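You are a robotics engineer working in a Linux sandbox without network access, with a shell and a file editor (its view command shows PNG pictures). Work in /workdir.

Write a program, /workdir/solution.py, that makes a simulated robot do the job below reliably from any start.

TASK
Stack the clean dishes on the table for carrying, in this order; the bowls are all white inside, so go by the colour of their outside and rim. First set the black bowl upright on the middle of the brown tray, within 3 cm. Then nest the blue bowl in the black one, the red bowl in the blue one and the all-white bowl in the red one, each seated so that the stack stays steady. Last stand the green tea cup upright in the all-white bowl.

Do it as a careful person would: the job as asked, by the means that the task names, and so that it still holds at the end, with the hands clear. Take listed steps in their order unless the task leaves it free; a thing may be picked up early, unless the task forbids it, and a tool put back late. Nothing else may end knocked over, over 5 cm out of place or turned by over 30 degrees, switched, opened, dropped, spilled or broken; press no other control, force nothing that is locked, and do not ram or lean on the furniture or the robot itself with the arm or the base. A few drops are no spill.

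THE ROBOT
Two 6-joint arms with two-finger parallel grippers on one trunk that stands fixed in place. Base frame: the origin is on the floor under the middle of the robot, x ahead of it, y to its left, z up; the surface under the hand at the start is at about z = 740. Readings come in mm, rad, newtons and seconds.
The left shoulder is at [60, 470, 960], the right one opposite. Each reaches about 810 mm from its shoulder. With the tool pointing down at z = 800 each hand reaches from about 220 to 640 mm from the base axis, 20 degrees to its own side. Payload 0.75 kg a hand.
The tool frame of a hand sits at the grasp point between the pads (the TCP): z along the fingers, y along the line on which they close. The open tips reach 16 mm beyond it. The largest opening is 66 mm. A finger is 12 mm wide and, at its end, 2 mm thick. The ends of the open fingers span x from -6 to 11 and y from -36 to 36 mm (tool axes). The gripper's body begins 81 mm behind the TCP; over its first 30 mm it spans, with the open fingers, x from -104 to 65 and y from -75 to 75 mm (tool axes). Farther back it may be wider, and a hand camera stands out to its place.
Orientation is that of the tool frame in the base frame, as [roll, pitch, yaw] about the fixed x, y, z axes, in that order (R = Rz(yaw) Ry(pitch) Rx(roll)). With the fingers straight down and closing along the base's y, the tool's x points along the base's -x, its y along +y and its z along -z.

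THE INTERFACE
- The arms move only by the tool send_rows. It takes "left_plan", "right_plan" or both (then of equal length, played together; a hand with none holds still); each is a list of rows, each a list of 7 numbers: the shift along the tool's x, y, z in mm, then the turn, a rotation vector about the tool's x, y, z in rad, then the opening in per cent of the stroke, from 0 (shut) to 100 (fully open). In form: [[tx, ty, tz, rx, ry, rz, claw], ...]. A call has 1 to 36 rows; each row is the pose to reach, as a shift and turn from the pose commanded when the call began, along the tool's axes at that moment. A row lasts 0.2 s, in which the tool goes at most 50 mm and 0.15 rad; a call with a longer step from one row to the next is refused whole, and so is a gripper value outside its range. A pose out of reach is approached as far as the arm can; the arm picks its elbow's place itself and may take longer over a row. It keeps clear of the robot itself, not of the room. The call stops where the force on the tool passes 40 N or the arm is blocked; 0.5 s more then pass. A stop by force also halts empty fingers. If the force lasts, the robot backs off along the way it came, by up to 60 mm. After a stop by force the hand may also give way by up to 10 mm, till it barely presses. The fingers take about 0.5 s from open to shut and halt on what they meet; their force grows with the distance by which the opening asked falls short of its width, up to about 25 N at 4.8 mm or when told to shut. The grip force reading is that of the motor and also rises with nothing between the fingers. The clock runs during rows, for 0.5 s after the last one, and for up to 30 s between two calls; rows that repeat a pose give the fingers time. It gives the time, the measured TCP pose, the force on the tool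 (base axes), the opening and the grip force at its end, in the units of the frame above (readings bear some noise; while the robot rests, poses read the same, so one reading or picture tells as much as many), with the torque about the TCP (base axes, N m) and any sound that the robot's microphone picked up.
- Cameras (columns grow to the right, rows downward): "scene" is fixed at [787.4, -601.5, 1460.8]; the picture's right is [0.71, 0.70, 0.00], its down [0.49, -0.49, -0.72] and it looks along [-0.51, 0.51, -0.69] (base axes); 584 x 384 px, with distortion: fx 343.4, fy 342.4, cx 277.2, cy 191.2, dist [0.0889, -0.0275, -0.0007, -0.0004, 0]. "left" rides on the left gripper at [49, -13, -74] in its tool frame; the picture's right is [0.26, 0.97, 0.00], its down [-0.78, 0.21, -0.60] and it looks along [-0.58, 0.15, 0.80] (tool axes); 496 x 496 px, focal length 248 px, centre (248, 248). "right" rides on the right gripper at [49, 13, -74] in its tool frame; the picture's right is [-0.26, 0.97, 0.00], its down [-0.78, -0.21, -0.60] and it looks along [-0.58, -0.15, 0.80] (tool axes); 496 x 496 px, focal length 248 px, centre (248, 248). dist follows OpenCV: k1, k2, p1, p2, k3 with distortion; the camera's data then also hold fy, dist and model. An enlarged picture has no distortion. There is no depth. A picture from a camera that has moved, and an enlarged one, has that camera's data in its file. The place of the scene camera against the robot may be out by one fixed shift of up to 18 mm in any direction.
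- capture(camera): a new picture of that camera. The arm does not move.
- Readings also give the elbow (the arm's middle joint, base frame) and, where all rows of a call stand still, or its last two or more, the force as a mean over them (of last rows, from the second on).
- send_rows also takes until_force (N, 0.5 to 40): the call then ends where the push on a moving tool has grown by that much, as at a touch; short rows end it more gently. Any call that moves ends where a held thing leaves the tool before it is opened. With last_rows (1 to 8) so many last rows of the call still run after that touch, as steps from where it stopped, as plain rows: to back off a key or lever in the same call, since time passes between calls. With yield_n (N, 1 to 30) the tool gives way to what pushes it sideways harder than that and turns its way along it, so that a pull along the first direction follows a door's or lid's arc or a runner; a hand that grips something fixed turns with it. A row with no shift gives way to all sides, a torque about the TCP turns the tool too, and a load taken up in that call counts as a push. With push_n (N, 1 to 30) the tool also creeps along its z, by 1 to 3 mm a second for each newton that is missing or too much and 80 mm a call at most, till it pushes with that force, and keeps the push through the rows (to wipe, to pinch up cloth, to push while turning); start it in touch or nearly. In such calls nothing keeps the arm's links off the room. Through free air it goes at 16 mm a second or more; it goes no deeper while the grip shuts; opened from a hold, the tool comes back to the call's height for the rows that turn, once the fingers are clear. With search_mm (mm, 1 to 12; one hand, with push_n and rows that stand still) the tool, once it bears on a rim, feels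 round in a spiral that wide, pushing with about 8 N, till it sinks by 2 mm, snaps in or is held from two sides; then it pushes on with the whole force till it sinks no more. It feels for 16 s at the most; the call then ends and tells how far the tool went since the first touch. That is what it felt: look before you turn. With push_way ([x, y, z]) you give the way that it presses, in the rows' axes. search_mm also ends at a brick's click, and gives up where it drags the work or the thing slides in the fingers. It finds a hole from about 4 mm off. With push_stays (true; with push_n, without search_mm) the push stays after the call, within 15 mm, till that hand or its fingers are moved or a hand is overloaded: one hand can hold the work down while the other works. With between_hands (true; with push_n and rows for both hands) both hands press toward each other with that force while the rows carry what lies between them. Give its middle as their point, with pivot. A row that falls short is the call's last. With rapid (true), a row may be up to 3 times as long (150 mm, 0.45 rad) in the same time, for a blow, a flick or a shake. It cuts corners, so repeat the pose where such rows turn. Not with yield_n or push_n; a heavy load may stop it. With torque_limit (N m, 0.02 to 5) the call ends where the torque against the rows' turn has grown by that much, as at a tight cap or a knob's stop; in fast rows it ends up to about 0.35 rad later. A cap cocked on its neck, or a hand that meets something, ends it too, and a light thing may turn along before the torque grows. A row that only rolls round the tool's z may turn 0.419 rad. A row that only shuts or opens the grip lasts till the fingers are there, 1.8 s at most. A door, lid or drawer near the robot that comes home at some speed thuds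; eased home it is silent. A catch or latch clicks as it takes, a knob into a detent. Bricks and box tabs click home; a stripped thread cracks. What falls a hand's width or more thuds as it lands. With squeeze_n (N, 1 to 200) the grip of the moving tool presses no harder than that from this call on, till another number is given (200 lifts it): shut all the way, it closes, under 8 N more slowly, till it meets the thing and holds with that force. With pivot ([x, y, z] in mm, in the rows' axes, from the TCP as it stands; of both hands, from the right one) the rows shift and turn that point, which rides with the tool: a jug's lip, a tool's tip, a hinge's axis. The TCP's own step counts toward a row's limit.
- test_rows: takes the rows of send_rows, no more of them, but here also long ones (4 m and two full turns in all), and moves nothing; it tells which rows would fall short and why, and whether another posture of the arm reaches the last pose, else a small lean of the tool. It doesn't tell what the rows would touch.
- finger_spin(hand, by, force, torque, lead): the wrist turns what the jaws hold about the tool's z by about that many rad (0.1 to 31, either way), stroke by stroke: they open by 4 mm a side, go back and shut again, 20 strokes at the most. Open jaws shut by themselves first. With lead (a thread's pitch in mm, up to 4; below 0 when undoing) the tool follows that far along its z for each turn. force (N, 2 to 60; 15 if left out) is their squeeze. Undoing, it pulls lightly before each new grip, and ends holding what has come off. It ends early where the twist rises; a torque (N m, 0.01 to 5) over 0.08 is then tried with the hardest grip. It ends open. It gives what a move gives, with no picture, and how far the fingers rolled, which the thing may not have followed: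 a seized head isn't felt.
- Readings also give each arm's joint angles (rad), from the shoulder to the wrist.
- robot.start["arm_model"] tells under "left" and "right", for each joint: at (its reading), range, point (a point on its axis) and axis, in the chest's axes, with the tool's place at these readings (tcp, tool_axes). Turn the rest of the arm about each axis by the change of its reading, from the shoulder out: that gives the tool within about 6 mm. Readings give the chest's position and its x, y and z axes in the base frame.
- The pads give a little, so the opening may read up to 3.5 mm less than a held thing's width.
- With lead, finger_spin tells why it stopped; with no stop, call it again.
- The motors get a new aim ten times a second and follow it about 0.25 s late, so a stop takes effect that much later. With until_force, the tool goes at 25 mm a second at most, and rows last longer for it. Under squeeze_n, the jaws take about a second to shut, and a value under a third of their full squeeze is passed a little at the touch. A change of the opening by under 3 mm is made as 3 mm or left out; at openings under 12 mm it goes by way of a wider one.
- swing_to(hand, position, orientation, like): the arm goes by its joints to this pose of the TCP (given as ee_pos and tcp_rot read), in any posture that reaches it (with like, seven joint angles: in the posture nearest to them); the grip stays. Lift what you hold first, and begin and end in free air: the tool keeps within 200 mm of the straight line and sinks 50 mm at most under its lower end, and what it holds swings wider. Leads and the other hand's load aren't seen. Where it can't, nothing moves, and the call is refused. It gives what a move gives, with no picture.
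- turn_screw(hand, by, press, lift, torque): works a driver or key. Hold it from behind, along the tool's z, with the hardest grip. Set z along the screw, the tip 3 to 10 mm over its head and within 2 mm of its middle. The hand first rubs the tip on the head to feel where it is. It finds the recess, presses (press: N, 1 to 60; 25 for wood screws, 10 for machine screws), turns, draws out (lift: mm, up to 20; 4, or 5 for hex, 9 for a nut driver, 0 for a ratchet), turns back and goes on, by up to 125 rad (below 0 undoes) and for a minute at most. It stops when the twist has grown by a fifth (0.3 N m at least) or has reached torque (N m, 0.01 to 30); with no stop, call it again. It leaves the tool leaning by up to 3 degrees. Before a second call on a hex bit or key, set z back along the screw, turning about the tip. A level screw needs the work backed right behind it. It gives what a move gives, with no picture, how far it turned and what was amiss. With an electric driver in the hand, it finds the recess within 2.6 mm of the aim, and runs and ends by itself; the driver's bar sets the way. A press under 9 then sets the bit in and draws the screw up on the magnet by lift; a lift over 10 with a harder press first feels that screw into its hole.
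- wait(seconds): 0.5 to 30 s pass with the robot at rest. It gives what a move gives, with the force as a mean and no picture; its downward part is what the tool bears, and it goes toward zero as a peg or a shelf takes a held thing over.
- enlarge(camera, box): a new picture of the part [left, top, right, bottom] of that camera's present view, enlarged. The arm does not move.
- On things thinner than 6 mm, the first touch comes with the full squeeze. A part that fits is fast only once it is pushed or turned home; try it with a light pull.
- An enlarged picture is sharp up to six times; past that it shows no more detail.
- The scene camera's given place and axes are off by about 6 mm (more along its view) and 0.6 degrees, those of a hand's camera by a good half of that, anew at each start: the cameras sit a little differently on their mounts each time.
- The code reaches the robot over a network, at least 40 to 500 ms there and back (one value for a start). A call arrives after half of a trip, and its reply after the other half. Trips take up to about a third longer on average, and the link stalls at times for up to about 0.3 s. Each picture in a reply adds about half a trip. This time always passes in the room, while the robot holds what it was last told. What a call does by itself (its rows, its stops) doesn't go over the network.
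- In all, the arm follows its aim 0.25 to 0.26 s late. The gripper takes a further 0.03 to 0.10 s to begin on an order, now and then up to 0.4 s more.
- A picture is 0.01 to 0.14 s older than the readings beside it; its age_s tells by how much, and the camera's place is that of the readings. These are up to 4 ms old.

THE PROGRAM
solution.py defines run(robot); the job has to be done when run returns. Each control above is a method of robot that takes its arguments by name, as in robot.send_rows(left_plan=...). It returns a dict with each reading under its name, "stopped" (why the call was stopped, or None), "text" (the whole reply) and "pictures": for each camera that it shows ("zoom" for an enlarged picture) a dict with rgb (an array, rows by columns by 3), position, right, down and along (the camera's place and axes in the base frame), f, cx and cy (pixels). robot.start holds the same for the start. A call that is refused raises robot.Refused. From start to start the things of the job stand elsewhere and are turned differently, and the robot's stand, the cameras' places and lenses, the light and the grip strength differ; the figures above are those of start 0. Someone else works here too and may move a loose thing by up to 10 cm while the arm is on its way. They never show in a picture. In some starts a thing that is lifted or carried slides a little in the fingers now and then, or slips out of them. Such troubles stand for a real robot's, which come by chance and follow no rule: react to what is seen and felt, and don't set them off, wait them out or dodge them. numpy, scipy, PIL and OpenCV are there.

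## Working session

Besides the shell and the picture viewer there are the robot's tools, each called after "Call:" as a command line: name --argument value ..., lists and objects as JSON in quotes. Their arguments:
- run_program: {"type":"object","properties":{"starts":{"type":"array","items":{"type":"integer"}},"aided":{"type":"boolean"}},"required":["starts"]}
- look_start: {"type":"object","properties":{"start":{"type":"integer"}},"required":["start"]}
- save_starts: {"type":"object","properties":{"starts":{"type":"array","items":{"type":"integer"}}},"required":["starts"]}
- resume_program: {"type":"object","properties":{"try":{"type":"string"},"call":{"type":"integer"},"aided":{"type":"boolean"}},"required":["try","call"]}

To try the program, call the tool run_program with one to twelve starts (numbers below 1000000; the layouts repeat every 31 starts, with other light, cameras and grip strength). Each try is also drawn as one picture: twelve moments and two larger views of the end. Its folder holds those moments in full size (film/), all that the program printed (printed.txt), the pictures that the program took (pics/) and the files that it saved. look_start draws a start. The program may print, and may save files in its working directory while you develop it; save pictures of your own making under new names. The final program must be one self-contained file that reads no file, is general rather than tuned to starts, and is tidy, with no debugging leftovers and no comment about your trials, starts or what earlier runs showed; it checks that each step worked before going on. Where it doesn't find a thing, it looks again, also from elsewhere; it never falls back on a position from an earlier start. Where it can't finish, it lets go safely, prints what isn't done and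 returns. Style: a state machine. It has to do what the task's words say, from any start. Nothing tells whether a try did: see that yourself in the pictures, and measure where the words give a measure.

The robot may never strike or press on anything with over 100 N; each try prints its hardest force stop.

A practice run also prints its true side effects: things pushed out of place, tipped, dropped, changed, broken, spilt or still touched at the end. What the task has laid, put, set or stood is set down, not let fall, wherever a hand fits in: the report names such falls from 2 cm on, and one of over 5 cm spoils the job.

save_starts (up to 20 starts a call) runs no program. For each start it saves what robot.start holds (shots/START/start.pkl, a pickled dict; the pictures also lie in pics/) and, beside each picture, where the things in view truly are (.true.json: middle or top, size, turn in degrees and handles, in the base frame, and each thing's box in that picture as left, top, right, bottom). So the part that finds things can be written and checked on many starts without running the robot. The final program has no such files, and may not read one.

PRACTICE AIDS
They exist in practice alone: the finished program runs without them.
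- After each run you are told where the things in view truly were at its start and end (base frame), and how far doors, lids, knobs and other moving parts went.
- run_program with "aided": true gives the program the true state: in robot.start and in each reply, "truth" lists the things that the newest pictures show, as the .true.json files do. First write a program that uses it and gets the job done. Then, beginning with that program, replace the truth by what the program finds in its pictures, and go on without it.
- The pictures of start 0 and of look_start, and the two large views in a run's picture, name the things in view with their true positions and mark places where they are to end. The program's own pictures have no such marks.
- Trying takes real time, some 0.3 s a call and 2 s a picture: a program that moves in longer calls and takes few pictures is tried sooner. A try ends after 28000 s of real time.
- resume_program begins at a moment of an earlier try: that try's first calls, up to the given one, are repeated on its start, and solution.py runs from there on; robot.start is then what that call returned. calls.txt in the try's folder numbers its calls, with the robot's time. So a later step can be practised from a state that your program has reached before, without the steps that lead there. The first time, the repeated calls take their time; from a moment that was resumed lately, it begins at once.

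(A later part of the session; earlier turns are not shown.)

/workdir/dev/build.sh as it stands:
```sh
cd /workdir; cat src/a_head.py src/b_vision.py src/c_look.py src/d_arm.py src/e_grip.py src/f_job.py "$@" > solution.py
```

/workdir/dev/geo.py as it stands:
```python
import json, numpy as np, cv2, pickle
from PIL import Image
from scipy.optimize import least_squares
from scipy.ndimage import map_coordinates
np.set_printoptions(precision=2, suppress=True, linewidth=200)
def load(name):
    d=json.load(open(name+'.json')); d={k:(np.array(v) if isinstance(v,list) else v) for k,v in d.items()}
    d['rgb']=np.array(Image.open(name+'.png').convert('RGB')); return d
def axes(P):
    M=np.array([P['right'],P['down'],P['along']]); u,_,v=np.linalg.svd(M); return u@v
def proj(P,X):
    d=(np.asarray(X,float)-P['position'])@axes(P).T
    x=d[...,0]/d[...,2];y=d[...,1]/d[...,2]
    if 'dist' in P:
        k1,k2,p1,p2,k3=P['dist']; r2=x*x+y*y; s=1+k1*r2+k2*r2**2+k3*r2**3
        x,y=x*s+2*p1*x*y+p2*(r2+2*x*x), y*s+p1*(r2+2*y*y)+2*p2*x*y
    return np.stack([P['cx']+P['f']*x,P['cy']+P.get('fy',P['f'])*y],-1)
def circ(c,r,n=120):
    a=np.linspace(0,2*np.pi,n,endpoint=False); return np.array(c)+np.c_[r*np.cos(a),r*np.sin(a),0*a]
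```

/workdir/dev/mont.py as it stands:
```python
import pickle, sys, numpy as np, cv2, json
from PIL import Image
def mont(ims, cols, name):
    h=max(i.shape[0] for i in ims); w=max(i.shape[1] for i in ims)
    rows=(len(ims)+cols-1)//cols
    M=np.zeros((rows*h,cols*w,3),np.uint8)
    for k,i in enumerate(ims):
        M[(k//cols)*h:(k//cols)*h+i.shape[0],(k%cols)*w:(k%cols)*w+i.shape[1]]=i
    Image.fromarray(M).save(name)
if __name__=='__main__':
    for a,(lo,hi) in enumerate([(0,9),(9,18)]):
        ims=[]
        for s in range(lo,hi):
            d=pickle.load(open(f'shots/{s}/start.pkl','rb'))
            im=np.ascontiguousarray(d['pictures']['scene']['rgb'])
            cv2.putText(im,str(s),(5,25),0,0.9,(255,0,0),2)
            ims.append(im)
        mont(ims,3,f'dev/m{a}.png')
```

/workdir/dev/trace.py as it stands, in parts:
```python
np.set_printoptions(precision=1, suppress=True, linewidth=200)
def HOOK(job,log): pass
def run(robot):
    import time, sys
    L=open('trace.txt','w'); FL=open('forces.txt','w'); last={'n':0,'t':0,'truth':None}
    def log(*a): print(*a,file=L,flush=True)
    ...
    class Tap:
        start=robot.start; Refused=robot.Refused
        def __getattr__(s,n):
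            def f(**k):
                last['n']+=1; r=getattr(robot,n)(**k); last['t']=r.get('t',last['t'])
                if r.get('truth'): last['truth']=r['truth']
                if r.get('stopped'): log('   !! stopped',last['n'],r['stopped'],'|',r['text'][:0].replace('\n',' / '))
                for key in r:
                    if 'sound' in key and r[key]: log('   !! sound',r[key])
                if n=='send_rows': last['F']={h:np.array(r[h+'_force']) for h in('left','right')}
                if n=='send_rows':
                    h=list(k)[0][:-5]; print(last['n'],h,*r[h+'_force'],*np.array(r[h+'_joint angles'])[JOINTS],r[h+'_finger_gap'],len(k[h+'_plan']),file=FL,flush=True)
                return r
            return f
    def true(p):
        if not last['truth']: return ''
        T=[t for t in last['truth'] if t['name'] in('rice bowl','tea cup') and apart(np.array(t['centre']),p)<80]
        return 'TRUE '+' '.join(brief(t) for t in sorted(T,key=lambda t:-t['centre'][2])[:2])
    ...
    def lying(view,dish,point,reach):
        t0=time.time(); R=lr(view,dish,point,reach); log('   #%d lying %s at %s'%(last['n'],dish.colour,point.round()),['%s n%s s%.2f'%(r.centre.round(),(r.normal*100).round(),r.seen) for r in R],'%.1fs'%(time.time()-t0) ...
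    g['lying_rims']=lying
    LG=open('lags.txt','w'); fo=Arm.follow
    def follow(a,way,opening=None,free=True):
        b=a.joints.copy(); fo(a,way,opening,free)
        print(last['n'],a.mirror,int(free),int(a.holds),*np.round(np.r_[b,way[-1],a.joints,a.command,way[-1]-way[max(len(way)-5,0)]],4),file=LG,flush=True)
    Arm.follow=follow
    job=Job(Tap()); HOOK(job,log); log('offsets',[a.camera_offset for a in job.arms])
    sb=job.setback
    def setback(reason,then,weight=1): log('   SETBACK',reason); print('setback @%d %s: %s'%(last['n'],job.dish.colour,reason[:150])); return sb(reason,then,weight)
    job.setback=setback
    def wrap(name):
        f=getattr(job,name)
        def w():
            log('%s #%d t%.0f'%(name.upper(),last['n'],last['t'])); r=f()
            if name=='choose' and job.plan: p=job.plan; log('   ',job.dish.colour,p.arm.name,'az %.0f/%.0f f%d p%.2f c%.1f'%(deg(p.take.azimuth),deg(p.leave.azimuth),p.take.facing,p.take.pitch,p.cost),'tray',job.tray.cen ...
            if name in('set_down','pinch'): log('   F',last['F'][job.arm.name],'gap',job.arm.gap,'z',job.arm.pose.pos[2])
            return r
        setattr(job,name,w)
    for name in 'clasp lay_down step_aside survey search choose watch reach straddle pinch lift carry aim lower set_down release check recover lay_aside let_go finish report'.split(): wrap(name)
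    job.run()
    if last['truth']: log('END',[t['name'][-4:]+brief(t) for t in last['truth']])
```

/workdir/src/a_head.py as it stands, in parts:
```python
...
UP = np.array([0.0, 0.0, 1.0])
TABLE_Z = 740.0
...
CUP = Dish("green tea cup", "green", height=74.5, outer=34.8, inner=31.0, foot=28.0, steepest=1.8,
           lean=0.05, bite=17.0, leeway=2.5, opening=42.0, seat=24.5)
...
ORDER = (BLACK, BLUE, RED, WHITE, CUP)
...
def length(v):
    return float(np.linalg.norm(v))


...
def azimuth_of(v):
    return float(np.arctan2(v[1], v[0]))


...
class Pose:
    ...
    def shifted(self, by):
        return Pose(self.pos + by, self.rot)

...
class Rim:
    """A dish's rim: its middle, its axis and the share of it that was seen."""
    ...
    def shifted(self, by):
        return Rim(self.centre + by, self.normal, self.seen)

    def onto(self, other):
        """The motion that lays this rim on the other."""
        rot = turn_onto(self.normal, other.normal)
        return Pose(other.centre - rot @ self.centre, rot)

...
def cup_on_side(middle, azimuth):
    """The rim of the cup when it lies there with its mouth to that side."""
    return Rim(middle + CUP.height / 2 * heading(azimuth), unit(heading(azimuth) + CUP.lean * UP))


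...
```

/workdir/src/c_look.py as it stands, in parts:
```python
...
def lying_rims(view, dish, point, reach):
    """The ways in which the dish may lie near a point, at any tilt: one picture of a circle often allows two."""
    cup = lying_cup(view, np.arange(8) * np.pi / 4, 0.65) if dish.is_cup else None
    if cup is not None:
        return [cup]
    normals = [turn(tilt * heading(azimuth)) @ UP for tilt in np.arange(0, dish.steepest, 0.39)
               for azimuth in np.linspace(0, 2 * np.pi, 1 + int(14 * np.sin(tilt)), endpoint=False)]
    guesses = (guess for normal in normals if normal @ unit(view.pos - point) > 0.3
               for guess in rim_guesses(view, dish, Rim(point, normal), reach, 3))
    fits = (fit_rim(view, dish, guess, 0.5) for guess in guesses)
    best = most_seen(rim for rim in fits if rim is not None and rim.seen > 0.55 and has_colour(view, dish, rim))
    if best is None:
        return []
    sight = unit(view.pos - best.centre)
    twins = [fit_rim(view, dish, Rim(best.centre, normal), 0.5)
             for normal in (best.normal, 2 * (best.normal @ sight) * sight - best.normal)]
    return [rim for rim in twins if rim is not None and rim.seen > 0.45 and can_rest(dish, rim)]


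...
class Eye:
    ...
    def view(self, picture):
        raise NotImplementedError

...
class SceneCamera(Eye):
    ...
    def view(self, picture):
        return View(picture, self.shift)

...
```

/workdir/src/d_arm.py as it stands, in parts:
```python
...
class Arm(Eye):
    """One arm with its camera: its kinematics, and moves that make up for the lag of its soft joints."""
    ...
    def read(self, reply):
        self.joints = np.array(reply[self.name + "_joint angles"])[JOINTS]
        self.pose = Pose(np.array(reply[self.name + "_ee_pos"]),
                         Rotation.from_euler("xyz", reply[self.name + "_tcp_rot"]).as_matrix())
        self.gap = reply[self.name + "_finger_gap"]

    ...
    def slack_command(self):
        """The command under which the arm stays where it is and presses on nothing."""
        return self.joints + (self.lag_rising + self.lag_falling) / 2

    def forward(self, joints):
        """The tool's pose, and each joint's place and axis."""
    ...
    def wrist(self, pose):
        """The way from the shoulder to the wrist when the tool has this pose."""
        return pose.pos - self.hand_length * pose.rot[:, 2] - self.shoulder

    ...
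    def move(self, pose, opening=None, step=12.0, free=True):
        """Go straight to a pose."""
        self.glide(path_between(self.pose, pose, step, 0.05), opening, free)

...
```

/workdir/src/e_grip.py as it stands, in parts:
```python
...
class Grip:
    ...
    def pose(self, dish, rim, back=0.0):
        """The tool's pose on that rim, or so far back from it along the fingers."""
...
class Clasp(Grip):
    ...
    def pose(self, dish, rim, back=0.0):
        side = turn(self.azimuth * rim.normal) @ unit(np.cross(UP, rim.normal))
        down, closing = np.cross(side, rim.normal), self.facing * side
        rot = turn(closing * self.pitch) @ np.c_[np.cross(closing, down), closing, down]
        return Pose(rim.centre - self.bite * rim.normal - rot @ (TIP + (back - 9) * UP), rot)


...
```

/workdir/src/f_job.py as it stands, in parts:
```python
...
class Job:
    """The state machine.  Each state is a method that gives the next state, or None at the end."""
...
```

```bash
cd /workdir && sed -n '203,209p' runs/020_start133/calls.txt; grep -A1 "^CHOOSE" runs/020_start133/trace.txt | grep tray | tail -1; grep stack_fault runs/020_start133/trace.txt | tail -1
python - <<'EOF'
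p='dev/trace.py'; s=open(p).read()
s=s.replace("def HOOK(job,log): pass\n","def HOOK(job,log): pass\nRESUME=None\n")
s=s.replace("        start=robot.start; Refused","        start=robot.start if RESUME is None else __import__('pickle').load(open(f'/workdir/shots/{RESUME[0]}/start.pkl','rb')); Refused")
s=s.replace("    job=Job(Tap()); HOOK","""    job=Job(Tap())
    if RESUME:
        s_,n_,shift,top=RESUME; last['n']=n_
        for a in job.arms: a.read(robot.start); a.command=a.slack_command()
        T=__import__('json').load(open(f'/workdir/shots/{s_}/pics/000_scene.true.json'))['things']; T=[t for t in T if 'tray' not in t['name']]
        job.homes={d:np.array(t['centre']) for d,t in zip(ORDER,T)}; job.scene.shift=shift*UP; job.loose[CUP]=Rim(job.homes[CUP],UP)
        job.stack=[Rim(np.array(top)-k*17*UP,UP) for k in (3,2,1,0)]
    HOOK""")
open(p,'w').write(s)
EOF
```

```text
203 267.7 s capture
204 270.3 s send_rows
205 272.5 s send_rows
206 274.5 s send_rows
207 277.5 s send_rows
208 282.3 s send_rows
209 282.4 s capture
    green right az -205/-123 f-1 p-0.30 c1.4 tray [299.1 -87.5 760. ] cans [array([704.,  88., 862.])] shift [ 0.   0.  -7.2]
   #284 stack_fault white [304. -89. 853.] d[ 0. -0.  2.] n0.3 s0.84  TRUE [325 -87 822]t0y-110 [325 -87 808]t0y70
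```

```bash
cd /workdir && echo "RESUME=(133,208,-7.2,[304.,-89,853])" > dev/res.py && sh dev/build.sh dev/trace.py dev/res.py
```

```text
(no output)
```

Call:
resume_program --try "020_start133" --call 208 --aided true

```text
start 133: the program ran to its end; ended at 402 s after 67 calls; force stops 0; side effects: cup green tipped; picture: runs/022_start133/film.png
truly, at the start (base frame, mm): rice bowl middle [397.0, 177.0, 771.0], turned -170.0 degrees; guest room tray middle [321.0, -87.0, 750.0], turned -92.0 degrees; rice bowl middle [341.0, -338.0, 771.0], turned 162.0 degrees; rice bowl middle [590.0, 165.0, 771.0], turned 111.0 degrees; rice bowl middle [641.0, -285.0, 771.0], turned -151.0 degrees; tea cup middle [594.0, -118.0, 778.0], turned -143.0 degrees; drink can middle [720.0, 100.0, 801.0], turned -60.0 degrees
truly, at the end (base frame, mm): rice bowl middle [325.0, -87.0, 775.0], turned 131.0 degrees; guest room tray middle [321.0, -87.0, 750.0], turned -92.0 degrees; rice bowl middle [325.0, -87.0, 795.0], turned -74.0 degrees; rice bowl middle [325.0, -87.0, 808.0], turned 70.0 degrees; rice bowl middle [325.0, -87.0, 822.0], turned -110.0 degrees; tea cup middle [508.0, -214.0, 771.0], turned -59.0 degrees
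setback @234 green: a move was stopped (stopped in row 11 (right hand): the held thing left the tool; the commanded pose is now the measured one)
setback @251 green: no hand can carry the green tea cup
setback @263 green: no hand can carry the green tea cup
setback @275 green: no hand can carry the green tea cup
Not done, as no hand can carry the green tea cup: green tea cup not stacked.
```

```bash
cd /workdir && grep -v "stack_fault\|find_dishes" runs/022_start133/trace.txt | cut -c1-200 | head -36; ls runs/022_start133/pics | head -30 | tr '\n' ' '; head -3 runs/022_start133/calls.txt; tail -2 runs/022_start133/calls.txt
```

```text
offsets [array([ 2.9, -2.9, -0.6]), array([-3.3,  0.3,  6. ])]
SURVEY #208 t0
SEARCH #218 t0
   #220 lying green at [ 594. -118.  800.] ['[430. -71. 765.] n[-95.  31.  -1.] s0.94'] 0.3s TRUE [489 -87 771]t87y-108
CHOOSE #220 t0
    green right az 0/0 f-1 p-0.15 c5.6 tray [299.6 -87.5 760. ] cans [] shift [ 0.   0.  -7.2]
REACH #220 t0
   #222 reach green [457. -71. 775.] d[27.  0. 10.] n86.7 s0.74  TRUE [489 -87 771]t87y-108
CLASP #222 t296
   #224 clasp green [453. -72. 772.] d[-4. -1. -3.] n89.3 s0.79 togo [ 2.5 -3.3 47.6] TRUE [489 -87 771]t87y-108
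   #226 clasp green [452. -71. 772.] d[-0.  1.  0.] n88.7 s0.63 togo [-5.8  7.4 35.1] TRUE [489 -87 771]t87y-108
   #228 clasp green [453. -71. 768.] d[ 0. -0. -5.] n95.0 s0.54 togo [ 0.5 -0.6 22.6] TRUE [489 -87 771]t87y-108
   #230 clasp green [451. -68. 775.] d[-2.  3.  7.] n88.8 s0.35 togo [-0.1  2.  -0.3] TRUE [490 -84 771]t87y-107
   #232 clasp green [451. -69. 770.] d[ 0. -1. -5.] n92.9 s0.42 togo [-0.3  0.8  1.4] TRUE [490 -84 771]t87y-108
PINCH #232 t308
   F [ -9.8 -10.    3.7] gap 64.5 z 781.4
LIFT #233 t311
   !! stopped 234 stopped in row 11 (right hand): the held thing left the tool; the commanded pose is now the measured one | 
   SETBACK a move was stopped (stopped in row 11 (right hand): the held thing left the tool; the commanded pose is now the measured one)
RECOVER #234 t314
SURVEY #236 t318
SEARCH #247 t323
   #249 lying green at [305. -89. 878.] [] 1.8s TRUE [325 -87 822]t0y-110 [325 -87 808]t0y70
   #251 lying green at [445. -73. 800.] ['[ 453. -226.  759.] n[-85. -52.   4.] s0.76'] 0.4s TRUE [ 508 -214  771]t87y-59
CHOOSE #251 t323
   SETBACK no hand can carry the green tea cup
    green right az 0/0 f-1 p-0.15 c5.6 tray [299.6 -87.5 760. ] cans [] shift [ 0.   0.  -7.2]
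SURVEY #251 t323
SEARCH #261 t323
   #263 lying green at [ 453. -226.  800.] ['[ 453. -226.  758.] n[-85. -52.   4.] s0.83'] 0.4s TRUE [ 508 -214  771]t87y-59
CHOOSE #263 t323
   SETBACK no hand can carry the green tea cup
    green right az 0/0 f-1 p-0.15 c5.6 tray [299.6 -87.5 760. ] cans [] shift [ 0.   0.  -7.2]
SURVEY #263 t323
SEARCH #273 t323
   #275 lying green at [ 453. -226.  800.] ['[ 452. -222.  751.] n[-89. -40. -21.] s0.75'] 0.3s TRUE [ 508 -214  771]t87y-59
242_scene.json 242_scene.png 243_zoom.json 243_zoom.png 244_zoom.json 244_zoom.png 245_zoom.json 245_zoom.png 246_zoom.json 246_zoom.png 247_zoom.json 247_zoom.png 248_zoom.json 248_zoom.png 249_zoom.json 249_zoom.png 250_zoom.json 250_zoom.png 251_zoom.json 251_zoom.png 252_scene.json 252_scene.png 253_zoom.json 253_zoom.png 255_right.json 255_right.png 257_right.json 257_right.png 259_right.json 259_right.png 1 4.8 s send_rows
2 9.2 s send_rows
3 9.3 s capture
274 402.0 s capture
275 402.2 s enlarge
```

```bash
cd /workdir/dev && python -c "
from lib import *
fs=sorted(glob.glob('../runs/022_start133/pics/*right.png')); print(fs, sorted(glob.glob('../runs/022_start133/film/*')))
mont([cv2.resize(load(f[:-4])['rgb'],(400,400)) for f in fs[:6]],3,'m.png')"; cat ../runs/022_start133/forces.txt | sed -n '1,10p'
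```

```text
['../runs/022_start133/pics/255_right.png', '../runs/022_start133/pics/257_right.png', '../runs/022_start133/pics/259_right.png', '../runs/022_start133/pics/262_right.png', '../runs/022_start133/pics/264_right.png', '../runs/022_start133/pics/266_right.png'] ['../runs/022_start133/film/00_0s.png', '../runs/022_start133/film/01_26s.png', '../runs/022_start133/film/02_53s.png', '../runs/022_start133/film/03_80s.png', '../runs/022_start133/film/04_107s.png', '../runs/022_start133/film/05_137s.png', '../runs/022_start133/film/06_175s.png', '../runs/022_start133/film/07_223s.png', '../runs/022_start133/film/08_277s.png', '../runs/022_start133/film/09_323s.png', '../runs/022_start133/film/10_361s.png', '../runs/022_start133/film/11_402s.png']
221 right -16.0 -17.2 -2.3 0.819 0.733 0.965 -0.15 1.393 1.154 65.9 22
223 right -21.7 -19.1 1.2 0.744 0.986 0.754 -0.072 1.353 1.002 65.9 18
225 right 20.9 19.7 -3.7 0.766 0.935 0.902 -0.127 1.257 1.047 65.9 4
227 right -19.6 -17.2 2.4 0.759 0.981 0.85 -0.113 1.243 1.037 65.9 5
229 right 18.8 19.2 -5.7 0.787 0.969 0.962 -0.222 1.096 1.11 65.9 6
231 right -19.0 -17.8 3.2 0.759 1.011 0.864 -0.115 1.194 1.03 65.9 5
233 right -9.8 -10.0 3.7 0.757 1.019 0.845 -0.11 1.21 1.026 64.5 5
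234 right -5.2 -4.1 -0.6 0.757 0.895 0.843 -0.101 1.335 1.009 0.0 12
235 right 4.8 5.1 -5.3 0.766 0.841 0.852 -0.103 1.382 1.011 0.0 8
236 right -0.5 -0.8 -8.3 0.766 0.764 0.834 -0.101 1.485 0.998 65.9 7
```

View /workdir/dev/m.png

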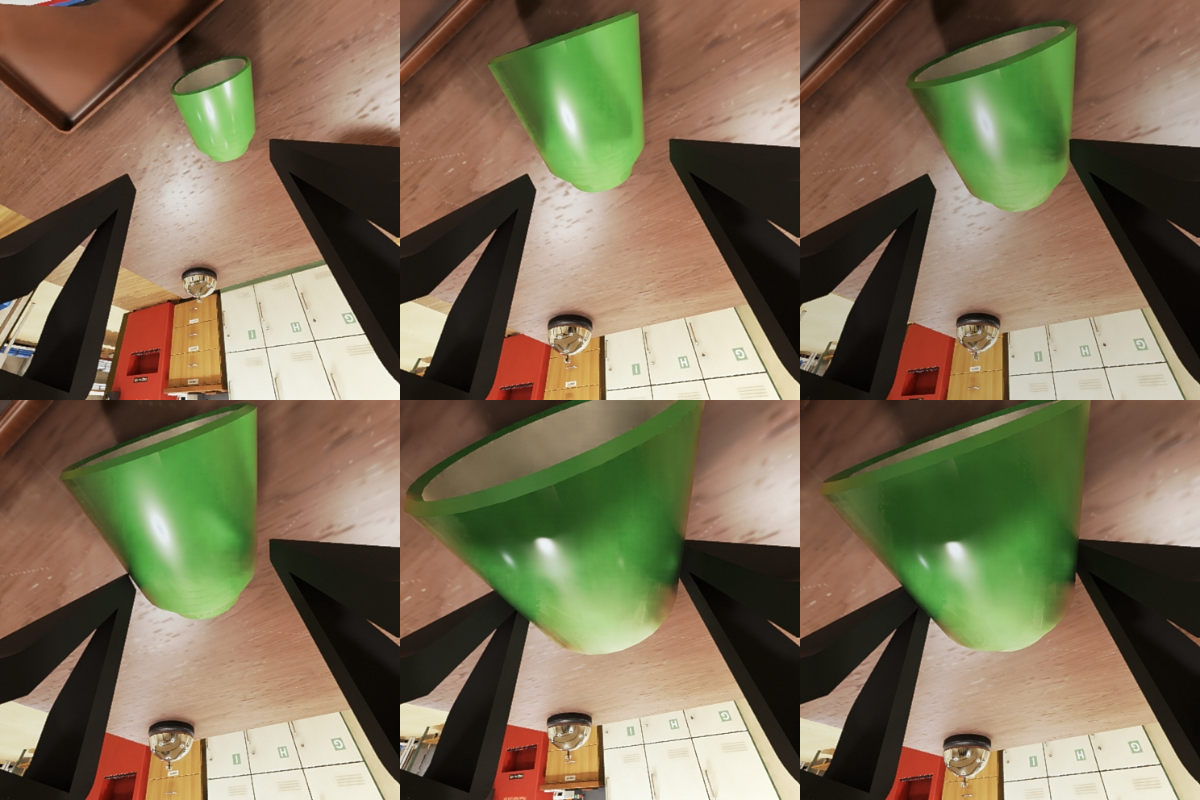

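```bash
cd /workdir && python - <<'EOF'
def sub(p,old,new,n=1):
    s=open(p).read(); assert s.count(old)>=1,(p,old); open(p,'w').write(s.replace(old,new) if n==0 else s.replace(old,new,n))
sub('src/c_look.py','''        return [cup]
''','''        return [cup_on_side(view.onto(cup.centre - CUP.height / 2 * cup.normal, TABLE_Z + CUP.outer), azimuth_of(cup.normal))]
''')
EOF
cat > dev/h1.py <<'EOF'

def HOOK(job,log):
    def lift():
        a=job.arm; p=a.pose
        for h in range(0,80,10):
            a.move(p.shifted(h*UP+UP),step=8); r=job.robot.capture(camera=a.name); w=job.robot.wait(seconds=.5)
            log(h,a.pose.pos,a.gap,w[a.name+'_grip_force'],[(t['centre'],t['tilt'],t['yaw']) for t in r['truth'] if 'cup' in t['name']])
        return None
    job.lift=lift
EOF
sh dev/build.sh dev/trace.py dev/res.py dev/h1.py
```

```text
(no output)
```

Call:
resume_program --try "020_start133" --call 208 --aided true

```text
start 133: the program ran to its end; ended at 331 s after 49 calls; force stops 0; side effects: cup green tipped; cup green is still touched; picture: runs/023_start133/film.png
truly, at the start (base frame, mm): rice bowl middle [397.0, 177.0, 771.0], turned -170.0 degrees; guest room tray middle [321.0, -87.0, 750.0], turned -92.0 degrees; rice bowl middle [341.0, -338.0, 771.0], turned 162.0 degrees; rice bowl middle [590.0, 165.0, 771.0], turned 111.0 degrees; rice bowl middle [641.0, -285.0, 771.0], turned -151.0 degrees; tea cup middle [594.0, -118.0, 778.0], turned -143.0 degrees; drink can middle [720.0, 100.0, 801.0], turned -60.0 degrees
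truly, at the end (base frame, mm): rice bowl middle [325.0, -87.0, 775.0], turned 131.0 degrees; guest room tray middle [321.0, -87.0, 750.0], turned -92.0 degrees; rice bowl middle [325.0, -87.0, 795.0], turned -74.0 degrees; rice bowl middle [325.0, -87.0, 808.0], turned 70.0 degrees; rice bowl middle [325.0, -87.0, 822.0], turned -110.0 degrees; tea cup middle [487.0, -85.0, 840.0], turned -103.0 degrees; drink can middle [720.0, 100.0, 801.0], turned -60.0 degrees; desk bell middle [800.0, -326.0, 771.0], turned -90.0 degrees
```

```bash
cd /workdir && grep -v "stack_fault\|find_dishes" runs/023_start133/trace.txt | cut -c1-200 | head -30
```

```text
offsets [array([ 2.9, -2.9, -0.6]), array([-3.3,  0.3,  6. ])]
SURVEY #208 t0
SEARCH #218 t0
   #220 lying green at [ 594. -118.  800.] ['[433. -77. 775.] n[-95.  31.   5.] s0.00'] 0.3s TRUE [489 -87 771]t87y-108
CHOOSE #220 t0
    green right az 0/0 f-1 p-0.30 c4.4 tray [299.6 -87.5 760. ] cans [] shift [ 0.   0.  -7.2]
REACH #220 t0
   #222 reach green [457. -70. 775.] d[24.  7.  1.] n86.9 s0.76  TRUE [489 -87 771]t87y-108
CLASP #222 t296
   #224 clasp green [453. -71. 773.] d[-4. -1. -2.] n88.2 s0.81 togo [ 2.6 -0.1 48.9] TRUE [489 -87 771]t87y-108
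   #226 clasp green [451. -72. 773.] d[-2. -1.  0.] n87.8 s0.67 togo [-9.2 10.6 38.3] TRUE [488 -87 771]t87y-106
   #228 clasp green [449. -72. 774.] d[-2. -0.  0.] n89.3 s0.39 togo [ 2.1 -0.  22.2] TRUE [488 -87 771]t87y-106
   #230 clasp green [448. -72. 774.] d[-1.  0.  0.] n89.0 s0.35 togo [ 0.5  1.5 -0.5] TRUE [488 -87 771]t87y-106
   #232 clasp green [448. -72. 774.] d[0. 0. 0.] n88.7 s0.39 togo [-1.8  0.3 -1.1] TRUE [488 -87 771]t87y-106
PINCH #232 t308
   F [3.8 3.2 3.8] gap 63.4 z 778.9
LIFT #233 t310
0 [495.4 -82.7 778.9] 63.4 32.6 [([486.0, -87.0, 771.0], 87, -106.0)]
10 [495.3 -82.1 784.6] 64.8 33.0 [([486.0, -86.0, 774.0], 90, -103.0)]
20 [496.  -81.7 799.7] 64.5 33.1 [([487.0, -86.0, 788.0], 91, -103.0)]
30 [496.7 -80.7 808.6] 64.5 33.3 [([487.0, -85.0, 797.0], 91, -103.0)]
40 [497.6 -82.  821.2] 64.5 32.3 [([488.0, -86.0, 810.0], 91, -103.0)]
50 [497.3 -80.1 831.6] 64.5 33.0 [([488.0, -84.0, 821.0], 91, -103.0)]
60 [498.2 -82.9 838.4] 64.5 32.8 [([489.0, -87.0, 827.0], 91, -103.0)]
70 [496.2 -81.6 850.4] 64.5 33.4 [([486.0, -85.0, 839.0], 91, -103.0)]
END ['bowl[325 -87 775]t0y131', 'tray[321 -87 750]t0y-92', 'bowl[325 -87 795]t0y-74', 'bowl[325 -87 808]t0y70', 'bowl[325 -87 822]t0y-110', ' cup[487 -85 840]t91y-103', ' can[720 100 801]t0y-60', 'bel
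```

```bash
cd /workdir/dev && cat > t41.py <<'EOF'
from lib import *
class R: pass
r=R(); r.start=pickle.load(open('/workdir/shots/0/start.pkl','rb')); arms=[]; arms+=[Arm(r,h,arms) for h in('left','right')]
rows=[]
for k,f in enumerate(sorted(glob.glob('/workdir/runs/0[12]*/lags.txt'))):
    if 'start131' in f: continue
    for l in open(f):
        w=np.array([float(x) for x in l.split()])
        if len(w)==34 and w[2]:
            a=arms[0 if w[1]>0 else 1]; b,want,got,cmd,last=w[4:].reshape(5,6); pose,pl,ax=a.forward(got)
            lev=lambda p:np.einsum('ij,ij->i',np.cross(p-pl,-UP),ax)/100
            hand=pose.pos-90*pose.rot[:,2]
            rows.append(np.r_[2*k+(w[1]>0),w[3],b,want,got,cmd,last,lev(pl[2]),lev(pl[4]),lev(hand),lev(pose.pos),length(a.forward(want)[0].pos-pose.pos),length(a.wrist(pose)),(a.forward(want)[0].pos-pose.pos)[2]])
D=np.array(rows); np.save('lagrows.npy',D); G=D[:,0].astype(int); H=D[:,1]; b,want,got,cmd,last,Le,Lw,Lh,Lt=(D[:,2+6*i:8+6*i] for i in range(9)); E=D[:,-3]; W=D[:,-2]
print(len(D))
for lo,hi in((0,400),(400,480),(480,540),(540,620)):
    m=(W>lo)&(W<=hi); print(lo,hi,m.sum(),'miss p50/90/99',np.percentile(E[m],[50,90,99]),'z',np.percentile(D[m,-1],[1,10,50,90,99]))
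lag=(cmd-got)*1e3
for j in range(6):
    s=np.sign(last[:,j]); m=(np.abs(last[:,j])>.004)&((got-b)[:,j]*s>.004)
    for sg in(1,-1):
        mm=m&(s==sg); gs=np.unique(G[mm]); X0=(G[mm,None]==gs).astype(float); y=lag[mm,j]
        F=np.c_[Le[mm,j]*(j<2),Lh[mm,j],H[mm]*Lt[mm,j]] if j in(1,2,3,4) else np.c_[Lh[mm,1],Lh[mm,4],H[mm]]
        r0=y-X0@np.linalg.lstsq(X0,y,rcond=None)[0]; X=np.c_[F,X0]; c=np.linalg.lstsq(X,y,rcond=None)[0]
        print(j,sg,mm.sum(),'mean %.1f sd within %.1f -> %.1f'%(y.mean(),r0.std(),(y-X@c).std()),'coef',c[:3],'const %.1f+-%.1f'%(c[3:].mean(),c[3:].std()),'lever',np.percentile(F[:,1],[5,95]))
EOF
python t41.py
```

```text
1499
0 400 621 miss p50/90/99 [ 3.13  7.77 13.6 ] z [-13.06  -6.93  -0.74   2.13   5.71]
400 480 298 miss p50/90/99 [ 3.09  7.62 12.48] z [-7.57 -3.6   0.41  5.73 12.14]
480 540 403 miss p50/90/99 [ 2.67  8.45 18.51] z [-6.79 -2.62  0.58  6.75 17.97]
540 620 177 miss p50/90/99 [ 5.11 17.35 25.77] z [-10.05  -2.24   2.26  15.94  22.03]
0 1 540 mean 1.8 sd within 3.7 -> 3.6 coef [ 1.13 -4.45  0.3 ] const -2.1+-2.3 lever [-0.14  0.37]
0 -1 472 mean -1.7 sd within 2.9 -> 2.8 coef [-0.23  1.37 -1.84] const -0.1+-2.0 lever [-0.22  0.59]
1 1 703 mean 10.4 sd within 5.7 -> 4.8 coef [ 4.66 -6.33 -0.21] const 32.4+-4.5 lever [2.77 5.88]
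1 -1 691 mean -22.8 sd within 10.4 -> 5.9 coef [ 0.18 -8.22 -0.86] const 11.3+-5.7 lever [2.62 5.69]
2 1 671 mean 0.9 sd within 8.5 -> 7.5 coef [ 0.    6.05 -2.65] const -12.8+-4.8 lever [1.88 3.42]
2 -1 665 mean -16.6 sd within 12.3 -> 12.1 coef [-0.   -2.45 -1.66] const -6.9+-7.3 lever [2.01 3.57]
3 1 539 mean 1.8 sd within 5.3 -> 4.6 coef [  0.   -12.55  -6.52] const 1.7+-3.3 lever [-0.32  0.21]
3 -1 525 mean -4.0 sd within 5.2 -> 4.4 coef [  0.   -16.62  -4.9 ] const -2.6+-2.1 lever [-0.29  0.27]
4 1 666 mean -8.7 sd within 7.7 -> 7.7 coef [0.   2.34 3.42] const -9.3+-4.9 lever [-0.17  0.37]
4 -1 728 mean -15.5 sd within 6.9 -> 6.8 coef [ 0.   -7.17  1.07] const -14.6+-4.4 lever [-0.2   0.59]
5 1 572 mean 5.6 sd within 6.8 -> 6.5 coef [ 1.8  -2.14 -1.18] const -0.9+-2.6 lever [-0.22  0.37]
5 -1 625 mean -0.3 sd within 6.2 -> 6.1 coef [ 1.12 -1.06 -0.12] const -4.7+-3.3 lever [-0.18  0.59]
```

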